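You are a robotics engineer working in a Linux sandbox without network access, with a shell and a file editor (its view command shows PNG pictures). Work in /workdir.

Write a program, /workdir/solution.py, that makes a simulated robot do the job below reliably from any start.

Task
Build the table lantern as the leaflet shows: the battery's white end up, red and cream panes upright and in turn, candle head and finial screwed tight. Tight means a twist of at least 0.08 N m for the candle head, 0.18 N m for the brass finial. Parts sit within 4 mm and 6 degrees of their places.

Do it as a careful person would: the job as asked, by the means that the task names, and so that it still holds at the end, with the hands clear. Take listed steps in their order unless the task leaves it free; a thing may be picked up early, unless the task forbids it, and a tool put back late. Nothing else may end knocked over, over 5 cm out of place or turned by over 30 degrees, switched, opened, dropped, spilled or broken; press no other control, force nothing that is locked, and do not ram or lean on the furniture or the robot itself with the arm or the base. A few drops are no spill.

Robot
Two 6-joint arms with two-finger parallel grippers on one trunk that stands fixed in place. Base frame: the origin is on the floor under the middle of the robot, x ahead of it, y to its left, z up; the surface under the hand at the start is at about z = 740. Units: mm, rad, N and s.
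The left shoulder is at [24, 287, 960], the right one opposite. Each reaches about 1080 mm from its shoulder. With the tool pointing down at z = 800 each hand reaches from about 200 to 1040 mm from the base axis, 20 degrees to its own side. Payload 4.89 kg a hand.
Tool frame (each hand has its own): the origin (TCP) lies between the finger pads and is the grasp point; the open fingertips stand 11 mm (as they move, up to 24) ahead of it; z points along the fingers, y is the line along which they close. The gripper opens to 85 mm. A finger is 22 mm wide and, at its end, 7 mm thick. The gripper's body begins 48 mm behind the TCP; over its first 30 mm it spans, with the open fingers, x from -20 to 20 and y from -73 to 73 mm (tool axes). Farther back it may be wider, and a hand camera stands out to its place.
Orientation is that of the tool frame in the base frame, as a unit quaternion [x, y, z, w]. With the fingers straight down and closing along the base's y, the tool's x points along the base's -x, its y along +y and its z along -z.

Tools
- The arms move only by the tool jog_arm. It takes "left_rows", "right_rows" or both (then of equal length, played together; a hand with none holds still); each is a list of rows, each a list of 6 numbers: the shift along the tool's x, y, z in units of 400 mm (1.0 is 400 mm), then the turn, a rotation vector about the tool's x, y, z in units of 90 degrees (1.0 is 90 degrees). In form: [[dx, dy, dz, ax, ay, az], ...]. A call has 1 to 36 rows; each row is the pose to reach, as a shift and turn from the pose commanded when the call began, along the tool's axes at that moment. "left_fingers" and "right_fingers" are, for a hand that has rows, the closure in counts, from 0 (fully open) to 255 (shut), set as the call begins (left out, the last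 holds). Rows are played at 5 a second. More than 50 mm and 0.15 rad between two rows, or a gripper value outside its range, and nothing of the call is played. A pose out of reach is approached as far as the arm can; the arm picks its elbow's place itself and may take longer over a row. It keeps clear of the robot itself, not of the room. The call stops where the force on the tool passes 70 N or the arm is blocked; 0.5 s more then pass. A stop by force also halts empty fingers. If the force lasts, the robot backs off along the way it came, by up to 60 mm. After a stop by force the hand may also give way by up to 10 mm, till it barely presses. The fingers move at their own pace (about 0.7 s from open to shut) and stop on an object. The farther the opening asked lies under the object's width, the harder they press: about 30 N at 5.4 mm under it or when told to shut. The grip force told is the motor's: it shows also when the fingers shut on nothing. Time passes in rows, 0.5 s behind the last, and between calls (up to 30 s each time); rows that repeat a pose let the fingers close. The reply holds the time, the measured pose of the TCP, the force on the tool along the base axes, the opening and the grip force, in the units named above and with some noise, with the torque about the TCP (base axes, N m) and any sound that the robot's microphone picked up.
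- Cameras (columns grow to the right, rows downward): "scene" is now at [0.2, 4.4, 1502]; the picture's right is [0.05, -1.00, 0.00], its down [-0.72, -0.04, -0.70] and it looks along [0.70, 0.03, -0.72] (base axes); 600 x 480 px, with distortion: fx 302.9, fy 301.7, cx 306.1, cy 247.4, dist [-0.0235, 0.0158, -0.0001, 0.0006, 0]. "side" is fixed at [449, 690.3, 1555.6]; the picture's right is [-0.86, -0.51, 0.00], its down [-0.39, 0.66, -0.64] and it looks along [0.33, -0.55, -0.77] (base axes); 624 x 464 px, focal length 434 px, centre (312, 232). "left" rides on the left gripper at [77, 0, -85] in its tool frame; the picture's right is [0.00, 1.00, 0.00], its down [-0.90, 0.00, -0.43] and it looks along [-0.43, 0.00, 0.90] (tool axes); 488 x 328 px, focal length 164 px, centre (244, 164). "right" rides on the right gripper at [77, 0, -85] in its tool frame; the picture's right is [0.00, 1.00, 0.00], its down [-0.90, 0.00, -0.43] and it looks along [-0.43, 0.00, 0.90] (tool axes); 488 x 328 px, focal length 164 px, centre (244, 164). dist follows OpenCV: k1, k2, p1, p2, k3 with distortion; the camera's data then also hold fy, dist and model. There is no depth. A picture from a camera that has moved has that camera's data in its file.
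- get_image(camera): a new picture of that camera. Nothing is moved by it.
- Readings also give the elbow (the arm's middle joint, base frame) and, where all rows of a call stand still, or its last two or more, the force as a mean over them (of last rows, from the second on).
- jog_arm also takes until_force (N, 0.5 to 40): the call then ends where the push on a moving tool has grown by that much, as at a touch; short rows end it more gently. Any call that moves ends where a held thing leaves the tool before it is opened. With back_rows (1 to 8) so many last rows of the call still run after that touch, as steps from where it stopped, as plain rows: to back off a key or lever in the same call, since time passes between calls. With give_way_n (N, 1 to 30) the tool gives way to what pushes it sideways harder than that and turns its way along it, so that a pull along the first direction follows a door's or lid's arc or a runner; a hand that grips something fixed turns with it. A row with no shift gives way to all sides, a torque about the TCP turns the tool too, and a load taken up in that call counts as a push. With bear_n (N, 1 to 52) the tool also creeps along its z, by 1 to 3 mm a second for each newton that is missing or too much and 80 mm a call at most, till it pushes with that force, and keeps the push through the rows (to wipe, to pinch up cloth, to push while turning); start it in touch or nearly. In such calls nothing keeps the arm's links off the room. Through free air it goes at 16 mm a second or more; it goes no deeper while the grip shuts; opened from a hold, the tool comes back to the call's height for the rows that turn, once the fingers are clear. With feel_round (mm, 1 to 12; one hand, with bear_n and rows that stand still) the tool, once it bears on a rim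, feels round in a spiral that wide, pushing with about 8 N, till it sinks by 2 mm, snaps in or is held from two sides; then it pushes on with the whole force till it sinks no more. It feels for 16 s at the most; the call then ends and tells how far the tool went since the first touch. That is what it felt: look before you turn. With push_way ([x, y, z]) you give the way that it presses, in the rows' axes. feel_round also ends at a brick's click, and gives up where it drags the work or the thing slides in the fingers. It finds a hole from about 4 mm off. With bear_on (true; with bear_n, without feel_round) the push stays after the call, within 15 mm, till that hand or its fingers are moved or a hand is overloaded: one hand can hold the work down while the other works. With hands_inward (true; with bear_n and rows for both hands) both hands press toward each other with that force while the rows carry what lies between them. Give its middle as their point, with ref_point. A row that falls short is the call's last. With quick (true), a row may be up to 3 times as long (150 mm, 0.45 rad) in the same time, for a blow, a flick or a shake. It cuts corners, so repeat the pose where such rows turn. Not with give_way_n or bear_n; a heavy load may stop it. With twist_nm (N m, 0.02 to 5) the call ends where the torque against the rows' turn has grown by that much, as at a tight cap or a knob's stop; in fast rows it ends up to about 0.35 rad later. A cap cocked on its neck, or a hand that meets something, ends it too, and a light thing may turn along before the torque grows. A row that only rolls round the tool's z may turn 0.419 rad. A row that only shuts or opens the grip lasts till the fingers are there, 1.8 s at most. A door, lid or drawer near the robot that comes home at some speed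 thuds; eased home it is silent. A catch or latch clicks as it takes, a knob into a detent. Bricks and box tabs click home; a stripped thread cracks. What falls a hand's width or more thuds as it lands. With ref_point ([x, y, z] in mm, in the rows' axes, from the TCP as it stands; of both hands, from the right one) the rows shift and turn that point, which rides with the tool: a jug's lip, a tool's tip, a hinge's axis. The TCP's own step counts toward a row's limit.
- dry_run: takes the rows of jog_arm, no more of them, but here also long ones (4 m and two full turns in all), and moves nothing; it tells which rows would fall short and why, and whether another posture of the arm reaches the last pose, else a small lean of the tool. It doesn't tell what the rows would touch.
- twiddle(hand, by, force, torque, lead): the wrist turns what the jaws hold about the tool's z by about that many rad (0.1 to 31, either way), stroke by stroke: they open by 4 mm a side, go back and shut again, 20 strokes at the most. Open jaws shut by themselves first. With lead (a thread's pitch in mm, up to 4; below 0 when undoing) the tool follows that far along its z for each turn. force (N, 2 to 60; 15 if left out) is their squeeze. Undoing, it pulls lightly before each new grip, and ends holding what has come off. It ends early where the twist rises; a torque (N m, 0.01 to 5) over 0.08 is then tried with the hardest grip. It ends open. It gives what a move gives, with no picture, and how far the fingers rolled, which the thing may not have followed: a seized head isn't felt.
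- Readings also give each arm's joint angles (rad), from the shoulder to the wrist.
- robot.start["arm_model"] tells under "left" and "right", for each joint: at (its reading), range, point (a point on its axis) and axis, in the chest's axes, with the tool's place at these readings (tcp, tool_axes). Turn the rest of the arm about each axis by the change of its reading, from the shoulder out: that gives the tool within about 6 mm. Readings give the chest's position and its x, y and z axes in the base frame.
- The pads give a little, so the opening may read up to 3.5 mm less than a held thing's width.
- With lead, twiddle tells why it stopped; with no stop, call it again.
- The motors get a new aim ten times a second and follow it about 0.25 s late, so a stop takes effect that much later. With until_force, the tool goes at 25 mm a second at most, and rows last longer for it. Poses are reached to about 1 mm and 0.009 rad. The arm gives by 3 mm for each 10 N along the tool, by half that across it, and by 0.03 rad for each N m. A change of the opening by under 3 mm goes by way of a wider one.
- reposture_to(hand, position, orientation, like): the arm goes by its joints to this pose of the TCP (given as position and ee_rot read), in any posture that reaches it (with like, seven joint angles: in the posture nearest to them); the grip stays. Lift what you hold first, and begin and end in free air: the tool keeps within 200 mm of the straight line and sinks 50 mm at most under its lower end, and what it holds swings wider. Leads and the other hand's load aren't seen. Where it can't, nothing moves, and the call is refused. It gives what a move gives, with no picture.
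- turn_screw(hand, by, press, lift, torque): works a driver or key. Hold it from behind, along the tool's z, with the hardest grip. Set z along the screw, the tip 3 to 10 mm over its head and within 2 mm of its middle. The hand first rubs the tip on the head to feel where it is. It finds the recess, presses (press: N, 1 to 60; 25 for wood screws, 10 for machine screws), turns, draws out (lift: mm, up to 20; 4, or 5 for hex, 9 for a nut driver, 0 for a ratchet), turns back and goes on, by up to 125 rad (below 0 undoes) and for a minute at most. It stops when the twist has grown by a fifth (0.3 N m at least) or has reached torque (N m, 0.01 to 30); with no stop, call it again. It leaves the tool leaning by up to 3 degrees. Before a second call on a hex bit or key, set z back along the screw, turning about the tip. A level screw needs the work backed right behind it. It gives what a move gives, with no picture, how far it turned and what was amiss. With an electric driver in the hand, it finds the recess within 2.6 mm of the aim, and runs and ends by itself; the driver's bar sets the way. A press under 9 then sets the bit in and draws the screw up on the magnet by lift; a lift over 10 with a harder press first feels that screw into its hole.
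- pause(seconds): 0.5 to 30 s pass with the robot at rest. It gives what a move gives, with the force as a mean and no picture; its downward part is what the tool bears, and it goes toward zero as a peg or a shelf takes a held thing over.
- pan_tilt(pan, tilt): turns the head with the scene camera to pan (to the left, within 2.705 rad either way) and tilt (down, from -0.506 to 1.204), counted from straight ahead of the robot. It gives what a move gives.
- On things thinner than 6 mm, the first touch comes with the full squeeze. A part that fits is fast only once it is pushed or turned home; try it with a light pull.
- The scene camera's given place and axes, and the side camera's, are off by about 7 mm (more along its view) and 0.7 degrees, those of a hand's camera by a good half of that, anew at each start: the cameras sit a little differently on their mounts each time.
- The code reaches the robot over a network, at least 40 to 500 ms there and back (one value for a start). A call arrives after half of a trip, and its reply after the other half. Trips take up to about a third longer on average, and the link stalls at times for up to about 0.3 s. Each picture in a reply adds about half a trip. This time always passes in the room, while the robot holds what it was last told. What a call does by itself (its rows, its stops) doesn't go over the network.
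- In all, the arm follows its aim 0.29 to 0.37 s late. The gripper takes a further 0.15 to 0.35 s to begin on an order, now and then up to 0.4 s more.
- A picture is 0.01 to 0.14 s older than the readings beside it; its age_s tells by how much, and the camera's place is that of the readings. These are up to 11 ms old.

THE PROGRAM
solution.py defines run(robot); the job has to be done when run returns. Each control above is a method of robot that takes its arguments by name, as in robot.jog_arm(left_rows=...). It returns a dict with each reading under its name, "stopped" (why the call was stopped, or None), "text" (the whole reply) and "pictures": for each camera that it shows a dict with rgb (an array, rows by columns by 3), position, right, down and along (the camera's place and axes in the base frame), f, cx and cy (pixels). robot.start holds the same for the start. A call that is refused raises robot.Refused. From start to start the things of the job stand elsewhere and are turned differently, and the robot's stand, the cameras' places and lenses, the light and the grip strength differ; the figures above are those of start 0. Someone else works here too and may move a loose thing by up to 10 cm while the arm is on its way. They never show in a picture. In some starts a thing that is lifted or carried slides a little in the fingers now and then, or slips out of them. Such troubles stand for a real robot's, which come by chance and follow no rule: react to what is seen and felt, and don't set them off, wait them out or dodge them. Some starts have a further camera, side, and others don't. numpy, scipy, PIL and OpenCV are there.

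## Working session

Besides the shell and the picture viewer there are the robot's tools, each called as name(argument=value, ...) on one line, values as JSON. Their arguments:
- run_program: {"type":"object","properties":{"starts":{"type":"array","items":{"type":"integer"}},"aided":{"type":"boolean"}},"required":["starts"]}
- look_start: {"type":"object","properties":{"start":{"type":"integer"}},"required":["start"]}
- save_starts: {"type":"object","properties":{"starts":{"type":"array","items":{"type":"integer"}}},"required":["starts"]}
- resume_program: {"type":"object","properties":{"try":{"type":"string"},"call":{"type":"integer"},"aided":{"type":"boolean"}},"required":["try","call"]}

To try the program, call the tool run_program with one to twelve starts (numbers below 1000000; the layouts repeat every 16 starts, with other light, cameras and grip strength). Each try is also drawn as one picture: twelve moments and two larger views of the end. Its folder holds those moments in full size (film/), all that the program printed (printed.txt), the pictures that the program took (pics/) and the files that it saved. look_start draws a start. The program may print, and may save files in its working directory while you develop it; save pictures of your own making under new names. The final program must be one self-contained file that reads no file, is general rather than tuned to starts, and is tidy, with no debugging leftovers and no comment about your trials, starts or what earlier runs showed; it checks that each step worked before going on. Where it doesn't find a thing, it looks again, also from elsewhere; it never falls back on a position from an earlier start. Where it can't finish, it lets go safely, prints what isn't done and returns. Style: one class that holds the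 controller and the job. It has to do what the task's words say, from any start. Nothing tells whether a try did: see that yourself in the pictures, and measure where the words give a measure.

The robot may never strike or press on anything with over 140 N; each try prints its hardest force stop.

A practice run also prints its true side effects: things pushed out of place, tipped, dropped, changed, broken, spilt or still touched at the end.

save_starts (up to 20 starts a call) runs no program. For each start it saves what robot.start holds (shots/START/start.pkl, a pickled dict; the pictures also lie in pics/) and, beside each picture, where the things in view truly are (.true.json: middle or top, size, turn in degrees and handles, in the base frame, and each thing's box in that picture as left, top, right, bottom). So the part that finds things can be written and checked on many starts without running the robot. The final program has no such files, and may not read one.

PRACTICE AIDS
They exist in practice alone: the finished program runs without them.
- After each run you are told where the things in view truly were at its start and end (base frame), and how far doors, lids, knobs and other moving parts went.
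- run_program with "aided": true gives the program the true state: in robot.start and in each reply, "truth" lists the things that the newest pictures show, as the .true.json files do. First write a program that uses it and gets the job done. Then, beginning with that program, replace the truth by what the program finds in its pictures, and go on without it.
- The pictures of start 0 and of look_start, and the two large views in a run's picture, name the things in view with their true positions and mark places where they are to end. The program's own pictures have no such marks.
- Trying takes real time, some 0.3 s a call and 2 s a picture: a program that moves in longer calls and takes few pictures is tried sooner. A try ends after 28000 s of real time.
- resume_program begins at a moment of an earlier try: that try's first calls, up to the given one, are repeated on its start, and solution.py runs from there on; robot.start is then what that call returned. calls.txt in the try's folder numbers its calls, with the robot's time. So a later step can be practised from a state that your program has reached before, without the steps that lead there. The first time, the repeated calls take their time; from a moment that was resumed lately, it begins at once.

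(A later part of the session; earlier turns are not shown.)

```bash
cd /workdir; sed -n 1,520p src/c_controller.py
```

```text
# ---------------------------------------------------------------- the job

def grip_rule(heights, width, yaws=range(0, 360, 15), tilts=(0, 15, 30), spare=24, lift=12, toppled=None):
    """Where and how a standing part is pinched, how much wider the jaws open, how far it is lifted,
    and the height, width and spare opening of the pinch if it has toppled."""
    return Record(heights=heights, width=width, yaws=yaws, tilts=tilts, spare=spare, lift=lift,
                  toppled=toppled or (heights[0], width, 16))


def seat_rule(entry, force, short=4.0, twist=None, lead=None):
    """The height from which a part goes straight down, its push, how far short it may stop,
    and for a screwed part the twist (N m) that it is given and its thread's pitch."""
    return Record(entry=entry, force=force, short=short, twist=twist, lead=lead)


def new_part(kind, pose, frame):
    """A thing on the table. Its frame is the rack or base that it sits in, its origin where it was taken."""
    return Record(kind=kind, pose=pose, frame=frame, missing=False, origin=Record(frame=frame, pose=pose))


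GRIPS = {
    "base": grip_rule((48,), 25),
    "battery": grip_rule((42,), 14, toppled=(35, 14, 16)),
    "candle head": grip_rule((26,), 34, tilts=(0,)),
    "chimney": grip_rule((86,), 53, spare=22, toppled=(76, 53, 16)),
    "post": grip_rule((120, 127), 19, yaws=(60, 90, 120, 240, 270, 300), spare=11, lift=30,
                      toppled=(105, 20, 20)),
    "pane": grip_rule((106, 114, 122), 4, yaws=(0, 180), spare=14, lift=28, toppled=(105, 60, 11)),
    "crown": grip_rule((42,), 24, yaws=range(0, 360, 60)),
    "roof": grip_rule((46,), 46, yaws=range(0, 360, 60), tilts=(0,)),
    "finial": grip_rule((19.5,), 26, tilts=(0,), toppled=(18, 26, 22)),
}
SEATS = {
    "battery": seat_rule(65, 6, short=12),
    "candle head": seat_rule(81, 5, short=8, twist=0.13, lead=1.5),
    "chimney": seat_rule(120, 6, short=3),
    "post": seat_rule(26, 10),
    "pane": seat_rule(152.5, 6, short=55),
    "crown": seat_rule(152.5, 10, short=3),
    "roof": seat_rule(220, 8),
    "finial": seat_rule(220.5, 5, short=10.5, twist=0.26, lead=1.25),
}
CONTENTS = {kind: 6 if kind in ("post", "pane") else 1 for kind in SEATS}
RACKS = {"post rack": Record(member="post", seats=POST_RACK, pitch=70, play=(1.2, 1.2, 0, 0.7, 0.7, 1.5)),
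         "pane rack": Record(member="pane", seats=PANE_RACK, pitch=35, play=(0.8, 0.5, 0, 2.5, 0.3, 0.5))}
PROBES = [(0, 0), (0, 0), (0, 1.5), (0, -1.5), (1.5, 0), (-1.5, 0), (0, 0),
          (1.5, 2.6), (-1.5, -2.6), (-1.5, 2.6), (1.5, -2.6), (3, 0), (-3, 0)]
SURVEY_OFFSETS = [(0, 0), (110, -90), (-60, 80), (60, 150)]
SAFE_HEIGHT = TABLE + 200
EDGE_GRIP_GAP = 42
ATTEMPTS = 7


def standing_grasps(kind):
    """The ways to pinch a part that stands; tool is the tool's pose in the part's frame."""
    rule = GRIPS[kind]
    for height, tilt, yaw in itertools.product(rule.heights, rule.tilts, rule.yaws):
        cost = tilt + 2.5 * (height - rule.heights[0]) + 8 * (kind == "post" and yaw % 180 != 90)
        tool = shift(z=height) @ downward(yaw, tilt) @ shift(z=12 - fingertips(rule.width))
        yield Record(tool=tool, pinch=UP * height, width=rule.width, slack=3,
                     opening=rule.width + rule.spare, cost=cost)


def toppled_grasps(kind, pose):
    """The ways to pinch a part that lies in this pose: slanted near its top, or straight anywhere."""
    (top, width, spare), shape = GRIPS[kind].toppled, MODELS[kind]
    across = pose[:3, 0] if kind == "pane" else unit(np.cross(UP, pose[:3, 2]))
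    ways = ring(12, 1, 0) @ pose[:3, :3].T if kind != "pane" and pose[2, 2] < -0.9 else (across, -across)
    pinches = [(top, tilt) for tilt in (0, 15, 30, 45, 58, -15, -30, -45, -58)]
    pinches += [(height, tilt) for height in (0.6 * top, 0.2 * top) for tilt in (0, 30, -30)]
    for way, (height, tilt), opening in itertools.product(ways, pinches, (width + spare, width + 7)):
        tool, down = shift(*carry(pose, UP * height)), unit(way * way[2] - UP)
        tool[:3, :3] = np.c_[np.cross(way, down), way, down]
        tool = tool @ turn("y", -tilt) @ shift(z=12 - fingertips(width))
        lowest = carry(tool, np.concatenate(hand_solids(width)[:2]))[:, 2].min()
        tool = inverse(pose) @ shift(z=max(0.0, TABLE - 0.3 - lowest)) @ tool
        palm = [planes_of(solid) for solid in hand_solids(width)[6:]]
        if clearance(carry(inverse(tool), shape.skin), 0, palm) > 2:
            cost = 0.5 * abs(tilt) + 12 * (tilt < 0) + 25 * (height != top) + 25 * (opening < width + spare)
            yield Record(tool=tool, pinch=UP * height, width=width, slack=10, opening=opening, cost=cost)


class LanternBuilder:
    """Controls the two arms and builds the lantern with them."""

    def __init__(self, robot):
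        self.robot = robot
        self.readings = dict(robot.start)
        self.aim = {hand: self.tool(hand) for hand in HANDS}
        self.lenses = {hand: Record(error=np.zeros(7), white=None) for hand in HANDS}
        self.parts = {}
        self.held = None
        self.overview = []
        self.table = None
        self.wall = np.inf

    # ------------------------------------------------------------ moving

    def call(self, control, **arguments):
        reply = getattr(self.robot, control)(**arguments)
        self.readings.update(reply)
        if self.held:
            self.set_pose(self.held.part, self.tool(self.held.hand) @ self.held.pose)
        return reply

    def tool(self, hand):
        rotation = Rotation.from_quat(self.readings[hand + "_ee_rot"])
        return twist(self.readings[hand + "_position"], rotation.as_rotvec())

    def opening(self, hand):
        return float(np.clip(self.readings[hand + "_grip_width"], 0, 85))

    def loaded(self, hand):
        return bool(self.held) and self.held.hand == hand

    def play(self, hand, poses, **options):
        """Takes the tool through the poses. Gives the reason if the move was stopped."""
        stopped = None
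        while poses and not stopped:
            batch, poses = poses[:20], poses[20:]
            steps = [inverse(self.aim[hand]) @ pose for pose in batch]
            rows = [np.r_[step[:3, 3] / 400, rotvec_of(step) / (np.pi / 2)].tolist() for step in steps]
            stopped = self.call("jog_arm", **{hand + "_rows": rows}, **options)["stopped"]
            miss = inverse(batch[-1]) @ self.tool(hand)
            arrived = np.linalg.norm(miss[:3, 3]) < 5 and np.linalg.norm(rotvec_of(miss)) < 0.02
            self.aim[hand] = batch[-1] if arrived and not stopped else self.tool(hand)
            if self.loaded(hand) and not self.holding(stopped):
                kind, self.held = self.held.part.kind, None
                raise RuntimeError(f"the {kind} slipped out of the fingers")
            if poses and not arrived and not stopped:
                self.note("  SHORT", P(batch[-1]), P(self.aim[hand]), self.readings[hand + "_joint angles"])  # dev
                if np.linalg.norm(miss[:3, 3]) > 40:
                    raise RuntimeError(f"the {hand} arm does not follow")
                poses = straight_way(hand, self.aim[hand], poses[0], 30) + poses[1:]
        return stopped

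    def holding(self, stopped):
        """Whether the last move's readings say that the part is still in the fingers."""
        narrowed = self.held.width - self.opening(self.held.hand)
        return "left the tool" not in (stopped or "") and narrowed < min(self.held.width / 2, 9)

    def glide(self, hand, *goals, step=40):
        """Moves through free air, in straight lines from goal to goal."""
        poses = [self.aim[hand]]
        for goal in goals:
            poses += straight_way(hand, poses[-1], goal, step)
        stopped = self.play(hand, poses[1:] + poses[-1:])
        if stopped:
            raise RuntimeError(f"the {hand} arm was stopped: {stopped}")

    def feel(self, hand, goal, force, step):
        """Moves toward the goal until the tool meets this force. Tells whether it did."""
        return bool(self.play(hand, straight_way(hand, self.aim[hand], goal, step), until_force=force))

    def rise(self, hand, height, step=12):
        self.glide(hand, shift(z=height) @ self.aim[hand], step=step)

    def lower(self, hand, depth, force, step=2.5):
        return self.feel(hand, shift(z=-depth) @ self.aim[hand], force, step)

    def settle(self, hand, goal, tip=(0, 0, 0), tolerance=0.6):
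        """Corrects the tool's pose until a point that rides with it is where the goal puts it."""
        for _ in range(8):
            tool = self.tool(hand)
            miss, lean = carry(goal, tip) - carry(tool, tip), rotvec_of(goal @ inverse(tool))
            if np.hypot(*miss[:2]) < tolerance and abs(miss[2]) < 1.2 and np.linalg.norm(lean) < 0.009:
                break
            self.aim[hand] = tool
            better = nudged(tool, np.r_[miss, lean * (np.linalg.norm(lean) > 0.005)], carry(tool, tip))
            self.play(hand, straight_way(hand, tool, better, 10))
            tolerance += 0.04
        self.aim[hand] = self.tool(hand)

    def set_jaws(self, hand, opening):
        counts = int(np.clip(round(255 * (1 - opening / 85.5)), 0, 255))
        self.play(hand, [self.aim[hand]] * 2, **{hand + "_fingers": counts})

    def room(self, hand, pose, opening, solids):
        """The distance from the hand, the wrist and what is held to the table, the wall and solids."""
        points, room = hand_skin(int(np.ceil(opening / 2) * 2))
        if self.loaded(hand):
            skin = carry(self.held.pose, MODELS[self.held.part.kind].skin)
            points, room = np.r_[points, skin], np.r_[room, np.full(len(skin), 2)]
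        points, room = np.r_[carry(pose, points), posture(hand, pose).joints], np.r_[room, 65, 65, 65]
        heights = points[:, 2] - TABLE
        fingertip = room == 0
        least = min(np.where(fingertip, 20 * (heights + 1), heights - room).min(),
                    (self.wall - points[:, 1] - room).min())
        return min(least, clearance(points, room, solids)) if least > -3 else least

    def reachable(self, hand, pose):
        """The pose, drawn in as far as the arm's reach and the wall on the left need."""
        for _ in range(2):
            pose = shift(y=min(0.0, self.wall - 75 - posture(hand, pose).joints[:, 1].max())) @ pose
        return within_reach(hand, pose)

    def travel(self, hand, goal):
        """Parks the other hand and takes this one to the goal, or as near as it can get."""
        self.park(HANDS[hand == "left"])
        self.cross(hand, self.reachable(hand, goal))

    def park(self, hand):
        if np.linalg.norm(self.aim[hand][:3, 3] - PARKED[hand][:3, 3]) > 20:
            self.cross(hand, PARKED[hand])

    def cross(self, hand, goal):
        """Goes up, across and down to the goal, by the lowest way that is well clear."""
        start, opening, loaded = self.aim[hand], self.opening(hand), self.loaded(hand)
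        solids, margin = self.obstacles(), 35 if loaded and self.held.part.kind == "pane" else 22
        ends = min(25, *(self.room(hand, pose, opening, solids) - 3 for pose in (start, goal)))
        lowest = max(start[2, 3], goal[2, 3])
        if not loaded and np.linalg.norm((goal - start)[:2, 3]) > 30:
            lowest = max(lowest, SAFE_HEIGHT)
        best = None
        for height in lowest + np.array([0, 15, 30, 60, 90, 120, 160, 200, 250]):
            tops = [self.reachable(hand, shift(z=height - pose[2, 3]) @ pose) for pose in (start, goal)]
            bulge = max(posture(hand, pose).joints[:, 1].max()
                        for pose in straight_way(hand, *tops, 30)) - (self.wall - 74)
            if bulge > 0:
                tops[1:1] = [shift(y=-bulge - 10) @ pose for pose in tops]
            up, *across, down = (min(self.room(hand, pose, opening, solids)
                                     for pose in straight_way(hand, *leg, 30))
                                 for leg in zip([start, *tops], [*tops, goal]))
            spare = min(min(across) - margin, min(up, down) - ends)
            if best is None or spare > best[0] + 0.5:
                best = spare, min(across), tops
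            if spare >= 0:
                break
        if best[1] < 3:
            raise RuntimeError(f"the {hand} arm finds no clear way")
        self.glide(hand, *best[2], goal, step=28 if loaded else 45)

    # ------------------------------------------------------------ what is where

    def members(self, frame):
        return [part for part in self.parts.values() if part.frame is frame]

    def shape_of(self, frame):
        return assembly(MODELS[frame.kind], [(MODELS[part.kind], inverse(frame.pose) @ part.pose)
                                             for part in self.members(frame)])

    def set_pose(self, frame, pose):
        for part in self.members(frame):
            part.pose = pose @ inverse(frame.pose) @ part.pose
        frame.pose = pose

    def others(self, *left_out):
        return [part for part in self.parts.values()
                if not any(one is part or one is part.frame for one in left_out)]

    def obstacles(self, *left_out, with_held=False):
        left_out += (self.held.part,) if self.held and not with_held else ()
        return [planes for part in self.others(*left_out)
                for planes in carried_planes(MODELS[part.kind], part.pose)]

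    def free_table(self, *movable):
        """For each cell, its distance from the table's rim and from all but the movable parts."""
        free = self.table > 0
        for part in self.others(*movable):
            sides = ConvexHull(carry(part.pose, MODELS[part.kind].skin)[:, :2]).equations
            free &= (GRID[..., :2] @ sides[:, :2].T + sides[:, 2]).max(axis=-1) > 0
        return depth_inside(free)

    def free_places(self, part, hand):
        """Upright poses at some roomy places on the table, well within the hand's reach."""
        need, room = MODELS[part.kind].radius + 10, self.free_table(part)
        merit = (np.minimum(room, max(75, need + 15)) - 20 * np.maximum(need - room, 0)
                 - 0.4 * np.maximum(away(SHOULDERS[hand]) - 660, 0) - 0.01 * away(part.pose[:3, 3])
                 - 2 * np.maximum(GRID[..., 1] - self.wall + 230, 0))
        spots, least = [], merit.max() - 100
        while len(spots) < 6 and merit.max() > least:
            spots.append(GRID.reshape(-1, 3)[merit.argmax()])
            merit[away(spots[-1]) < 55] = -np.inf
        return [upright(*spot, yaw) for spot in spots for yaw in range(0, 360, 20)]

    # ------------------------------------------------------------ looking

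    def look(self, hand):
        picture = self.robot.get_image(camera=hand)["pictures"][hand]
        view = make_view(picture, self.lenses[hand], self.opening(hand))
        if self.loaded(hand):
            self.set_pose(self.held.part, view.tool @ self.held.pose)
        return view

    def look_from(self, hand, pose):
        self.travel(hand, pose)
        if self.opening(hand) < 80 and not self.loaded(hand):
            self.set_jaws(hand, 85)
        return self.look(hand)

    def survey(self, offset=(0, 0)):
        """Looks over the whole table from high up, with both hands."""
        def station(hand, x, y, tilt):
            return self.look_from(hand, shift(x + offset[0], y + offset[1], 1110) @ downward(0, tilt))

        self.overview = [station("right", 620, -300, 12), station("right", 650, -20, 8),
                         station("left", 600, 120, 12), station("left", 730, 400, 5)]
        if self.table is None:
            corner = table_corner(self.overview)
            self.table = np.minimum(GRID[..., :2] - corner, corner + TABLE_SIZE - GRID[..., :2]).min(axis=-1)
            self.wall = corner[1] + TABLE_SIZE[1] + 15
        self.overview.append(station("left", 600, min(self.wall - 190, 640), 12))

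    def candidates(self, part, views, near=False):
        """Fits at the places on the table where the views may show the part standing, best first."""
        shape, others = self.shape_of(part), self.others(part)
        solids = self.obstacles(part, with_held=True)

        def allowed(places):
            free = on_grid(self.table, places) > -10
            if near:
                free &= np.linalg.norm((places - part.pose[:3, 3])[:, :2], axis=1) < 130
            return free & (distances(places + (0, 0, 5), solids).min(axis=0) > min(shape.radius / 2, 20))

        masked = [without(view, others) for view in views] if shape.radius < 50 else views
        count = 1 if shape.radius > 50 else 2 if near else 5
        found = []
        for colour, pose in colour_candidates(shape, yaw_of(part.pose), masked, allowed, count):
            fit = self.fit_in_place(part, pose, views, 8)
            self.note("  candidate", part.kind, round(colour, 2), fit)  # dev
            if colour > 0.15 and fit.support > 0.35:
                found.append((colour + fit.support, fit))
        return [fit for _, fit in sorted(found, key=lambda entry: -entry[0])]

    def fit_in_place(self, part, pose, views, spread):
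        """Fits a resting thing that may be shifted and turned a little from a pose."""
        shape = self.shape_of(part) if standing(pose) else LOOSE_MODELS[part.kind]
        solids = self.obstacles(part, with_held=True)
        yaw = min(spread / 2, 3) * bool(shape.period) if standing(pose) else spread * 50 / shape.height
        spread = freedom(spread, spread, yaw=yaw)
        if part.kind not in RACKS:
            return fit_pose(shape, pose, views, spread, solids, (0, 0, shape.height / 2))
        fit = self.fit_rack(part, pose, views, spread, solids)
        for step in (RACKS[part.kind].pitch, -RACKS[part.kind].pitch):
            other = self.fit_rack(part, fit.pose @ shift(y=step), views, spread, solids)
            while sureness(other) > sureness(fit):
                fit, other = other, self.fit_rack(part, other.pose @ shift(y=step), views, spread, solids)
        return fit

    def fit_rack(self, rack, pose, views, spread, solids):
        """Fits a rack, and then each part as it stands in it. The support is that of them all."""
        shape, member = MODELS[rack.kind], MODELS[RACKS[rack.kind].member]
        seats = [inverse(rack.pose) @ part.pose for part in self.members(rack)]

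        def cover(pose, but=None):
            return solids + [planes for seat in seats if seat is not but
                             for planes in carried_planes(member, pose @ seat)]

        fit = fit_pose(shape, pose, views, spread, cover(pose))
        fit.members = [fit_pose(member, fit.pose @ seat, views,
                                freedom(*RACKS[rack.kind].play, axes=fit.pose @ seat),
                                cover(fit.pose, seat) + carried_planes(shape, fit.pose)) for seat in seats]
        fit.seen, met = np.sum([(one.seen, one.seen * one.support) for one in [fit, *fit.members]], axis=0)
        fit.support = met / max(fit.seen, 6)
        return fit

    def track(self, part, view, spread=3.0):
        """Measures a resting thing anew, also if it has moved. Tells whether the view shows it."""
        fit = self.fit_in_place(part, part.pose, [view], spread)
        sure = 0.85 if part.kind in RACKS else 0.78 if MODELS[part.kind].radius < 35 else 0.6
        if fit.support < sure and fit.seen > 12 and standing(part.pose) and part.kind not in ("post", "pane"):
            self.note("  poor", part.kind, fit)  # dev
            for found in self.candidates(part, [view], near=True):
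                found = self.fit_in_place(part, found.pose, [view], spread)
                if found.support > max(fit.support + 0.05, 0.55) and found.seen > 12:
                    fit = found
        self.note("  track", part.kind, fit, fit.pose[:2, 3] - part.pose[:2, 3])  # dev
        if fit.support < (0.65 if part.kind in RACKS else 0.45):
            return False
        self.set_pose(part, fit.pose)
        for member, seen in zip(self.members(part), getattr(fit, "members", ())):
            self.note("  in rack", seen, seen.pose[:3, 3] - member.pose[:3, 3])  # dev
            member.missing = seen.support < 0.4 and seen.seen > 20
            if seen.support > 0.55 and seen.seen > 20:
                member.pose = seen.pose
        return True

    def viewpoint(self, hand, target, height, yaw, tilt=0):
        """A pose from which the hand looks along its fingers at the target; None if there is none."""
        pose = shift(*target) @ downward(yaw, tilt) @ shift(z=-height)
        fits = posture(hand, pose).spare > 0 and abs(posture(hand, pose).roll) < 168
        return pose if fits and self.room(hand, pose, self.opening(hand), self.obstacles()) > 20 else None

    def nearer_hand(self, place):
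        return min(HANDS, key=lambda hand: np.linalg.norm(place - SHOULDERS[hand]))

    def look_closely(self, part):
        """Looks at a part from above, with the hand that reaches it best."""
        hand = self.nearer_hand(part.pose[:3, 3])
        height = max(SAFE_HEIGHT, TABLE + self.shape_of(part).height + 60)
        solids, best = self.obstacles(part), None
        heading = posture(hand, part.pose @ downward()).heading
        for yaw in heading + np.array([0, 40, -40, 80, -80, 120, -120, 160, -160]):
            pose = self.reachable(hand, shift(*part.pose[:2, 3], height) @ downward(yaw))
            eye, skin = carry(pose, CAMERA_MOUNT[:3, 3]), carry(part.pose, MODELS[part.kind].skin)
            shown = 1 - np.mean(np.any([hidden(skin, eye, planes, 0) for planes in solids], axis=0))
            score = shown - abs(yaw - heading) / 2000 + min(self.room(hand, pose, 85, solids) - 20, 0)
            if best is None or score > best[0]:
                best = score, pose
        return self.look_from(hand, best[1])

    def circle(self, place, height=SAFE_HEIGHT, radius=35):
        """Views of a place on the table from three sides."""
        hand, solids, views = self.nearer_hand(place), self.obstacles(), []
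        heading = posture(hand, shift(*place) @ downward()).heading
        for yaw in heading + np.array([-115, 0, 115]):
            poses = [self.reachable(hand, shift(*place[:2], height + more) @ downward(yaw) @ shift(x=radius))
                     for more in range(0, 240, 30)]
            views.append(self.look_from(hand, max(poses, key=lambda pose: min(self.room(hand, pose, 85, solids), 25) // 5)))
        return views

    def find(self, part):
        """Finds a standing part in the overview, looking again from elsewhere if need be."""
        for offset in SURVEY_OFFSETS:
            if any(offset):
                self.survey(offset)
            for fit in self.candidates(part, self.overview)[:3]:
                self.set_pose(part, fit.pose)
                if MODELS[part.kind].radius > 35 or self.track(part, self.look_closely(part), 5):
                    return
        raise RuntimeError(f"the {part.kind} was not found")

    def add(self, kind):
        part = self.parts[kind] = new_part(kind, np.eye(4), None)
        if kind in RACKS:
            member = RACKS[kind].member
            for number, seat in enumerate(RACKS[kind].seats):
                self.parts[f"{member} {number}"] = new_part(member, seat, part)
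        self.find(part)

    def relocate(self, part):
        """Looks for a rack or the base where it was, and then all over the table."""
        if not self.track(part, self.look_closely(part), 5):
            self.survey()
            self.find(part)

    def fit_freely(self, part, pose, views, seated=False):
        """Fits a part near any pose, or near a seat in which it may lean."""
        shape, solids = LOOSE_MODELS[part.kind], self.obstacles(part)
        roll, sway = 6 * bool(shape.period), 300 / max(shape.height, 50)
        pivot = (0, 0, 0 if seated else shape.height / 2)

        def fitted(pose, *spread):
            return fit_pose(shape, pose, views, freedom(*spread, axes=pose), solids, pivot)

        spread = np.r_[(1.5, 1.5, 0.5) if seated else (4, 4, 5), sway, sway, roll]
        fit = fitted(pose, *spread)
        for scale in (2.5, 1.8):
            other = fitted(fitted(fit.pose, *spread * scale).pose, *spread * 0.6)
            fit = max(fit, other, key=sureness)
        if part.kind == "post":
            fit = max((fitted(fit.pose @ turn("z", angle), 1.5, 1.5, 0.5 if seated else 3, 1, 1, 10)
                       for angle in range(0, 360, 30)), key=sureness)
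        return fit if seated else self.fit_resting(part, fit, views)

    def fit_resting(self, part, fit, views):
        """The fit, laid on the table unless it is better as it leans on something."""
        shape, solids = LOOSE_MODELS[part.kind], self.obstacles(part)
        rest, skin = resting(shape, fit.pose), carry(fit.pose, shape.skin)
        spread = freedom(2.5, 2.5, yaw=3 * (bool(shape.period) or not standing(rest)))
        laid = fit_pose(shape, rest, views, spread, solids, (0, 0, shape.height / 2))
        on_edge = part.kind == "pane" and abs(rest[2, 1]) < 0.5
        propped = clearance(skin, 0, solids) < 8 and skin[:, 2].min() > TABLE - 4
        margin = -0.1 if buried(shape, laid.pose, solids) > 0.05 else 0.04
        return fit if on_edge or propped and sureness(fit) > sureness(laid) + margin else laid

    def loose_fits(self, part, views, seats, place, reach):
        """Fits of a part that may lie anyhow near a place or be in one of the seats, best first."""
        shape, looks, solids = MODELS[part.kind], LOOKS.get(part.kind), self.obstacles(part)
        slender = part.kind in ("post", "pane")
        guesses = [] if slender else [fit.pose for fit in self.candidates(part, views)[:2]]
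        if looks:
            alike = [other for other in self.others(part) if MODELS[other.kind].height > 90
                     or any(colour in looks[0][0] for colour, _, _ in MODELS[other.kind].colours)]
            masked = [without(view, alike) for view in views]
            top = GRID[self.table > 0][:, :2]
            low, high = (np.clip(place[:2] + way, top.min(axis=0), top.max(axis=0)) for way in (-reach, reach))
            guesses += toppled_candidates(shape, looks, masked, solids, low, high)
        if part.kind in ("battery", "candle head", "finial"):
            guesses += [flipped(shape, pose) for pose in guesses]
        fits = []
        for pose, seated in [(pose, False) for pose in guesses] + [(pose, True) for pose in seats]:
            fit = self.fit_freely(part, pose, views, seated)
            colour = looks_score(looks, fit.pose[None], masked)[0] if looks else 0.5
            if looks and standing(fit.pose) and not slender:
                colour = max(colour, colour_score(shape, fit.pose[None, :3, 3], fit.pose, masked)[0])
            fit.merit = (sureness(fit) + 0.7 * np.clip(colour, 0, 0.6)
                         + (0.1 if seated else -buried(shape, fit.pose, solids)))
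            self.note("  loose", part.kind, fit, round(colour, 2), seated, round(fit.merit, 2))  # dev
            fits.append(fit)
        return sorted(fits, key=lambda fit: -fit.merit)

    def search(self, part, seats=()):
        """Finds a loose part, in whatever pose it has come to rest."""
        shape, seats = MODELS[part.kind], [*seats, part.origin.pose]
        places, seen, offsets = [middle_of(shape, part.pose)], [], SURVEY_OFFSETS[:3]
        part.pose, best = shift(*places[0][:2]), Record(merit=0.5, pose=None)
        while best.merit < 0.72 and len(seen) < 7 and (places or offsets):
            if places:
                seen.append(places.pop(0))
                views = self.circle(seen[-1], max(SAFE_HEIGHT, seen[-1][2] + shape.height / 2 + 40))
                fits = self.loose_fits(part, views, seats, seen[-1], 320)
                near = np.linalg.norm((middle_of(shape, fits[0].pose) - seen[-1])[:2]) < 70
                if near and fits[0].support > 0.55 and fits[0].merit > best.merit:
                    best = Record(merit=fits[0].merit, pose=self.top_end(part, fits[0].pose, views))
            else:
                self.survey(offsets.pop(0))
                fits = self.loose_fits(part, self.overview, [], seen[0], 2000)
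            for fit in fits[:2]:
                place = middle_of(shape, fit.pose)
                if fit.merit > 0.5 and all(np.linalg.norm((place - other)[:2]) > 60 for other in seen + places):
                    places.append(place)
        if best.pose is None:
            raise LookupError(f"the {part.kind} was not found")
        part.pose = best.pose
        if np.linalg.norm((part.pose - part.origin.pose)[:3, 3]) < 8 and standing(part.pose):
            part.frame = part.origin.frame
        self.note("FOUND", part.kind, P(part.pose), middle_of(shape, part.pose), round(best.merit, 2), bool(part.frame))  # dev
```

```bash
cd /workdir; sed -n 520,860p src/c_controller.py
```

```text
        self.note("FOUND", part.kind, P(part.pose), middle_of(shape, part.pose), round(best.merit, 2), bool(part.frame))  # dev

    def top_end(self, part, pose, views):
        """The pose, turned end for end where the part's shape doesn't tell which end is the top."""
        if part.kind == "pane":
            keep = picture_is_upright(pose, views)
        elif part.kind in ("post", "chimney"):
            toward = unit(SHOULDERS[self.nearer_hand(pose[:3, 3])] - pose[:3, 3])
            keep = pose[:3, 2] @ (toward * (1, 1, 0) + 6 * UP) > 0
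        else:
            keep = True
        return pose if keep else flipped(MODELS[part.kind], pose)

    def view_base(self, hand):
        """Views of the base from all round, as far as the hand gets there."""
        base, views = self.parts["base"], []
        heading = posture(hand, base.pose @ downward()).heading
        for yaw, height, tilt in ((0, 230, 0), (-75, 200, 0), (-155, 190, 0), (-90, 110, 0), (-50, 120, 30),
                                  (0, 95, 0), (50, 120, 30), (85, 110, 0), (160, 130, 0), (80, 220, 0)):
            poses = (self.viewpoint(hand, base.pose[:3, 3] + (0, 0, 10), height + more, heading + yaw,
                                    tilt + lean) for lean in (0, 15, 30) for more in (0, 40, 80))
            pose = next((pose for pose in poses if pose is not None), None)
            if pose is not None:
                view, before = self.look_from(hand, pose), base.pose[:3, 3]
                self.track(base, view, 4)
                views = views + [view] if np.linalg.norm(base.pose[:3, 3] - before) < 20 else [view]
        return views

    def calibrate_camera(self, hand):
        """Corrects a hand camera's mounting errors. Tells whether it had views from all round."""
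        base, lens = self.parts["base"], self.lenses[hand]
        for _ in range(3):
            views, error, solids = self.view_base(hand), lens.error, self.obstacles(base)
            if len(views) < 3:
                return False
            pose = calibrate(MODELS["base"], base.pose, views, solids)
            fits = [fit_pose(MODELS["base"], pose, [view], freedom(0.3, 0.3), solids, search=False)
                    for view in views]
            self.note("calibrated", hand, len(views), lens.error * (1, 1, 1, 1e3, 1e3, 1e3, 100), np.array([fit.support for fit in fits]))  # dev
            if min(fit.support for fit in fits) > 0.6:
                self.set_pose(base, pose)
                return len(views) > 8
            lens.error = error
            self.relocate(base)
        return False

    def sort_panes(self):
        """The panes in the order in which they are set in: the three red ones, then the cream ones."""
        rack = self.parts["pane rack"]
        self.relocate(rack)
        hand = self.nearer_hand(rack.pose[:3, 3])
        views = [self.look_from(hand, shift(*carry(rack.pose, (0, side, 0))[:2], SAFE_HEIGHT) @ downward())
                 for side in (0, -70, 70)]
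        self.track(rack, views[0])

        def redness(pane):
            face, values = carry(pane.pose, sheet((-22, -8, 8, 22), range(35, 120, 10))), []
            for view in views:
                eye, pixels = camera_of(view)[:3, 3], project(view, face)
                covered = np.any([hidden(face, eye, planes, 2) for planes in self.obstacles(pane)], axis=0)
                slant = np.abs(unit(face - eye) @ pane.pose[:3, 1])
                shown = in_picture(view, pixels) & ~covered & ~behind_gripper(view, face, 3) & (slant > 0.15)
                values += list(sample(colour_maps(view)["red"], pixels[None])[0, shown])
            self.note("  redness", len(values), np.mean(values or [0.3]))  # dev
            return np.mean(values or [0.3])

        panes = self.members(rack)
        red = np.argsort(np.argsort([-redness(pane) for pane in panes])) < 3
        return [panes[k] for k in np.argsort(~red, kind="stable")]

    # ------------------------------------------------------------ picking up

    def comfort(self, hand, pose, opening, solids, rise):
        """What a pose costs in reach, wrist roll and room, with a rise above it; inf if barred."""
        stance, raised = posture(hand, pose), posture(hand, shift(z=rise) @ pose)
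        spare = min(stance.spare, raised.spare)
        if spare < 0 or abs(stance.roll) > 168 or lean_of(pose) < 100:
            return np.inf
        room = self.room(hand, pose, opening, solids)
        return np.inf if room < 1.5 else (max(0, 25 - spare) + 3 * max(0, 15 - room)
                                          + abs(stance.roll) / 30)

    def plan_grasp(self, part, starts, goals, rise):
        """The best grasp that takes the part from one of the starts to one of the goals, or None."""
        solids, known, best = self.obstacles(part), {}, Record(cost=np.inf)

        def cheapest(hand, grasp, poses, rise):
            options = [(np.inf, None)]
            for pose in poses:
                key = hand, grasp.opening, ((pose @ grasp.tool).round(2) + 0.0).tobytes()
                if key not in known:
                    known[key] = self.comfort(hand, pose @ grasp.tool, grasp.opening, solids, rise)
                options.append((known[key], pose))
                if known[key] < 3 and len(poses) > 30:
                    break
            return min(options, key=lambda option: option[0])

        grasps = standing_grasps(part.kind) if standing(starts[0]) else toppled_grasps(part.kind, starts[0])
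        for grasp, hand in itertools.product(sorted(grasps, key=lambda one: one.cost), HANDS):
            if grasp.cost < best.cost:
                cost, start = cheapest(hand, grasp, starts, GRIPS[part.kind].lift + 5)
                cost += grasp.cost
                if cost < best.cost:
                    cost += cheapest(hand, grasp, goals, rise)[0]
                if cost < best.cost:
                    best = Record(**{**vars(grasp), "cost": cost}, hand=hand, start=start)
        self.note("plan", part.kind, len(starts), len(goals), best.cost < np.inf and (best.hand, P(best.tool), P(best.start @ best.tool), round(best.cost)))  # dev
        return best if best.cost < np.inf else None

    def headroom(self, part, grasp):
        """How far above the grasp the fingers are clear of the part."""
        return carry(part.pose, MODELS[part.kind].skin)[:, 2].max() + 26 - carry(part.pose, grasp.pinch)[2]

    def sight(self, part, view, spread):
        """Checks that the view shows the part where the hand is going, and measures it."""
        before = part.pose[:3, 3]
        if not self.track(part.frame or part, view, spread):
            raise RuntimeError(f"the {part.kind} is not where it was")
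        if part.missing:
            part.frame, part.missing = None, False
            raise RuntimeError(f"the {part.kind} is not in its rack")
        if np.linalg.norm(part.pose[:3, 3] - before) > 15:
            raise RuntimeError(f"the {part.kind} has moved")

    def approach(self, part, grasp):
        """Brings the open jaws over a part, measuring it on the way."""
        hand, above, solids = grasp.hand, self.headroom(part, grasp), self.obstacles()

        def over(height):
            return self.reachable(hand, shift(z=height) @ part.pose @ grasp.tool)

        near = max(above + np.arange(0, 200, 15),
                   key=lambda height: min(self.room(hand, over(height), 85, solids), 8))
        high = max(near + 20, SAFE_HEIGHT - over(0)[2, 3])
        self.sight(part, self.look_from(hand, over(high)), 4)
        self.glide(hand, over(near))
        self.sight(part, self.look(hand), 2)

    def pinch(self, part, grasp):
        """Lowers the jaws round a part and shuts them."""
        hand, pose = grasp.hand, part.pose @ grasp.tool
        self.set_jaws(hand, grasp.opening)
        self.settle(hand, self.reachable(hand, shift(z=self.headroom(part, grasp)) @ pose), tolerance=1.0)
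        if self.feel(hand, pose, 6, 4) and self.tool(hand)[2, 3] > pose[2, 3] + 3:
            raise RuntimeError(f"the fingers met something at the {part.kind}")
        self.settle(hand, pose)
        self.set_jaws(hand, 0)
        self.note("  gripped", self.opening(hand), self.readings[hand + "_gripper_force"], self.readings[hand + "_wrist_force"])  # dev
        if not -min(grasp.slack + 1, grasp.width / 2) < self.opening(hand) - grasp.width < grasp.slack:
            raise RuntimeError(f"the {part.kind} was missed")

    def pick(self, part, grasp):
        """Takes a part up. If it slides far in the fingers, it is set back."""
        hand, lift = grasp.hand, GRIPS[part.kind].lift
        self.approach(part, grasp)
        part.origin = Record(frame=part.frame, pose=part.pose)
        self.pinch(part, grasp)
        pose = inverse(self.tool(hand)) @ part.pose
        pose = shift(y=-carry(pose, grasp.pinch)[1]) @ pose
        self.held = Record(part=part, hand=hand, grasp=grasp, pose=pose, first=pose, width=self.opening(hand))
        part.frame = None
        self.rise(hand, lift, step=8)
        self.measure_held(self.look(hand))
        if self.slid() > self.headroom(part, grasp) / 4:
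            self.lower(hand, lift + 3, 4)
            self.release()
            part.frame = part.origin.frame
            self.set_pose(part, part.origin.pose)
            raise RuntimeError(f"the {part.kind} slid in the fingers and was set back")

    def take(self, part, goals, rise):
        """Takes a part up in a grip with which it can come down on a goal from the rise above it."""
        for _ in range(6):
            ready = standing(part.pose) or part.kind == "pane"
            final = goals if standing(part.pose) else [shift(z=EDGE_GRIP_GAP) @ goal for goal in goals]
            grasp = ready and self.plan_grasp(part, [part.pose], final, rise)
            if grasp:
                return self.pick(part, grasp)
            self.rearrange(part, final, rise)
        raise RuntimeError(f"no hand can take the {part.kind} to its place")

    def rearrange(self, part, final, rise):
        """Stands a part on a free spot or, failing that, lays it so that it can be stood up."""
        shape, grasp = MODELS[part.kind], None
        goals = self.free_places(part, self.nearer_hand(part.pose[:3, 3]))
        if part.kind != "pane":
            final, rise = goals, 20
            grasp = self.plan_grasp(part, [part.pose], goals, rise)
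        if not grasp:
            flat, solids = lying(shape, part.pose), self.obstacles(part)
            flat = shift(*-middle_of(shape, flat)[:2], -TABLE) @ flat
            starts = [goal @ flat for goal in goals]
            starts = [pose for pose in starts if clearance(carry(pose, shape.skin), 0, solids) > 12
                      and on_grid(self.table, carry(pose, shape.skin)).min() > 10]
            after = starts and self.plan_grasp(part, starts, final, rise)
            goals = [after.start] if after else []
            grasp = self.plan_grasp(part, [part.pose], goals, 20)
        if grasp:
            self.pick(part, grasp)
            self.put_down(goals)
        else:
            self.drag(part)
        self.search(part)

    def plan_drag(self, part):
        """A hand, its pose with the shut fingertips on a part, and a way that draws the part clear."""
        shape, solids = MODELS[part.kind], self.obstacles(part)
        skin, middle = carry(part.pose, shape.skin), middle_of(shape, part.pose)
        flat, hand = carry(lying(shape, part.pose), shape.skin), self.nearer_hand(middle)
        tight, ways = min(clearance(skin, 0, solids), 3) - 1.5, []
        for way in np.concatenate([ring(16, length, 0) for length in (40, 80, 120)]):
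            swept = np.concatenate([skin + way * share for share in np.linspace(0.1, 1, 10)])
            if clearance(swept, 0, solids) > tight and on_grid(self.table, flat + way).min() > 15:
                far = np.linalg.norm((middle + way - SHOULDERS[hand])[:2])
                ways.append((0.05 * np.linalg.norm(way) + 0.15 * max(far - 660, 0)
                             - min(clearance(flat + way, 0, solids), 50), way))
        best = Record(cost=np.inf)
        spots = carry(part.pose, sheet((0, -18, 18) if part.kind == "pane" else (0,),
                                       shape.height * np.array([0.5, 0.3, 0.7, 0.1, 0.9])))
        for (cost, way), spot in itertools.product(sorted(ways, key=lambda entry: entry[0])[:8], spots):
            top = skin[np.linalg.norm((skin - spot)[:, :2], axis=1) < 12, 2].max()
            cost += 0.5 * (top - TABLE) + 0.1 * np.linalg.norm(spot - middle - 30 * unit(way))
            for tilt, yaw in itertools.product((0, 25), range(0, 360, 30)):
                if cost + tilt / 2 < best.cost:
                    pose = shift(*spot[:2], top + 2) @ downward(yaw, tilt) @ shift(z=-fingertips(0))
                    effort = max(self.comfort(hand, shift(*way * share) @ pose, 0, solids, 30)
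                                 for share in (0, 0.33, 0.67, 1))
                    if cost + tilt / 2 + effort / 2 < best.cost:
                        best = Record(cost=cost + tilt / 2 + effort / 2, hand=hand, pose=pose, way=way)
        if best.cost == np.inf:
            raise LookupError(f"no hand can take the {part.kind} as it lies")
        self.note("plan drag", hand, P(best.pose), best.way, round(best.cost))  # dev
        return best

    def drag(self, part):
        """Draws a part that lies too close to something into the open, under the shut fingertips."""
        plan = self.plan_drag(part)
        hand, above = plan.hand, carry(part.pose, MODELS[part.kind].skin)[:, 2].max() + 50 - plan.pose[2, 3]
        self.sight(part, self.look_from(hand, shift(z=max(above, SAFE_HEIGHT - plan.pose[2, 3])) @ plan.pose), 2)
        self.set_jaws(hand, 0)
        self.settle(hand, shift(z=above) @ plan.pose)
        self.feel(hand, shift(z=3) @ plan.pose, 3, 4) or self.lower(hand, 20, 3, step=1.2)
        self.note("  pressed", P(self.aim[hand]), self.readings[hand + "_wrist_force"])  # dev
        for _ in range(int(np.linalg.norm(plan.way) / 39)):
            poses = [shift(*unit(plan.way) * step) @ self.aim[hand] for step in range(0, 41, 4)]
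            self.play(hand, poses, bear_n=4)
            self.aim[hand] = self.tool(hand)
            self.note("  dragged", P(self.aim[hand]), self.readings[hand + "_wrist_force"])  # dev
        self.rise(hand, above)
        part.pose = shift(*plan.way) @ part.pose

    def backdrop(self, tool):
        """The share of the held part's lower edges that the camera sees against the bare table."""
        shape = MODELS[self.held.part.kind]
        points = carry(tool @ self.held.pose, shape.skin[shape.skin[:, 2] < 20][::3])
        eye = carry(tool, CAMERA_MOUNT[:3, 3])
        behind = eye + (points - eye) * (eye[2] - TABLE - 1) / np.maximum(eye[2] - points[:, 2:], 1)
        covered = [hidden(behind, eye, planes, 6) for planes in self.obstacles()]
        return np.mean((on_grid(self.table, behind) > 0) & ~np.any(covered, axis=0))

    def measure_held(self, view):
        """Measures the upright part in the fingers: it may have slid down in them, or swung."""
        held, solids = self.held, self.obstacles()
        shape, pose = MODELS[held.part.kind], view.tool @ held.pose
        if not standing(pose):
            return
        slides = np.arange(-2.25, 36, 0.75)
        scores = [height_support(shape, shift(z=-slide) @ pose, view, solids) + 0.12 * (abs(slide) < 2)
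                  for slide in slides]
        slide = slides[np.argmax(scores)] * (max(scores) > 0.5)
        pinch, yaw = held.grasp.pinch, 0.4 * bool(shape.period)
        still = freedom(0.25, 0.25, 0.5, 0.12, 0.08, yaw, axes=view.tool)
        swung = freedom(1.5, 0.3, 1.5, 0.3, 3, yaw, axes=view.tool)
        clear = held.grasp.width > 5 and (shape.radius > 50 or self.backdrop(view.tool) > 0.8)
        fits = [fit_pose(shape, shift(z=-slide) @ pose, [view], spread, solids, pinch, spread is swung)
                for spread in ((still, swung) if clear else (still,))]
        fit = fits[int(np.argmax([fit.support - 0.08 * k for k, fit in enumerate(fits)]))]
        change = inverse(view.tool) @ fit.pose  # dev
        self.note("  in hand", slide, round(max(scores), 2), np.array([one.support for one in fits]), "pinch", carry(change, pinch) - carry(held.first, pinch), "foot", change[:3, 3] - held.first[:3, 3], np.degrees(rotvec_of(change @ inverse(held.first))))  # dev
        if fit.support > 0.4:
            held.pose = inverse(view.tool) @ fit.pose
            self.set_pose(held.part, fit.pose)

    def slid(self):
        """How far the held part has slid in the fingers."""
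        held = self.held
        return (carry(held.pose, held.grasp.pinch) - carry(held.first, held.grasp.pinch))[2]

    # ------------------------------------------------------------ setting down

    def like_poses(self, kind, pose):
        return [pose @ turn("z", yaw) for yaw in np.arange(0, 360, MODELS[kind].period or 15)]

    def best_goal(self, goals, rise):
        """Of the goals, the one that suits the hand as it holds the part."""
        held, solids = self.held, self.obstacles()
        self.held = None
        costs = [min(self.comfort(held.hand, pose @ inverse(held.pose), held.grasp.opening, solids, rise), 500)
                 - min(posture(held.hand, pose @ inverse(held.pose)).spare, 0)
                 + abs(wrap(yaw_of(pose @ inverse(held.pose)) - yaw_of(self.aim[held.hand]))) / 60 for pose in goals]
        self.held = held
        return goals[int(np.argmin(costs))]

    def release(self):
        """Opens the jaws and lifts them clear of the part."""
        held, self.held = self.held, None
        self.set_jaws(held.hand, held.grasp.opening)
        self.rise(held.hand, self.headroom(held.part, held.grasp) + 6)

    def touch_down(self, goals):
        """Lowers the held part until it rests on the table at one of the goals, and gives that."""
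        held, goal = self.held, self.best_goal(goals, 20)
        self.travel(held.hand, shift(z=30) @ goal @ inverse(held.pose))
        self.measure_held(self.look(held.hand))
        tool = goal @ inverse(held.pose)
        touched = self.feel(held.hand, shift(z=5) @ tool, 4, 3) or self.lower(held.hand, 40, 3, step=1.2)
        self.note("  put down", touched, P(held.part.pose), self.readings[held.hand + "_wrist_force"])  # dev
        self.set_pose(held.part, resting(MODELS[held.part.kind], held.part.pose))
        return goal

    def put_down(self, goals):
        part = self.held.part
        self.touch_down(goals)
        rest = part.pose
        self.release()
        self.set_pose(part, rest)

    def put_aside(self):
        if self.held:
            self.put_down(self.free_places(self.held.part, self.held.hand))

    def regrip(self):
        """Rests the held pane on the table between loosened jaws, which undoes a slide or a swing."""
        held, hand = self.held, self.held.hand
        self.touch_down(self.free_places(held.part, hand))
        rest, self.held = held.part.pose, None
        self.set_jaws(hand, held.width + 5)
        self.feel(hand, upright(*rest[:3, 3], yaw_of(rest)) @ held.grasp.tool, 6, 3)
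        self.set_jaws(hand, 0)
        held.pose = held.first = inverse(held.grasp.tool)
        self.held = held
```

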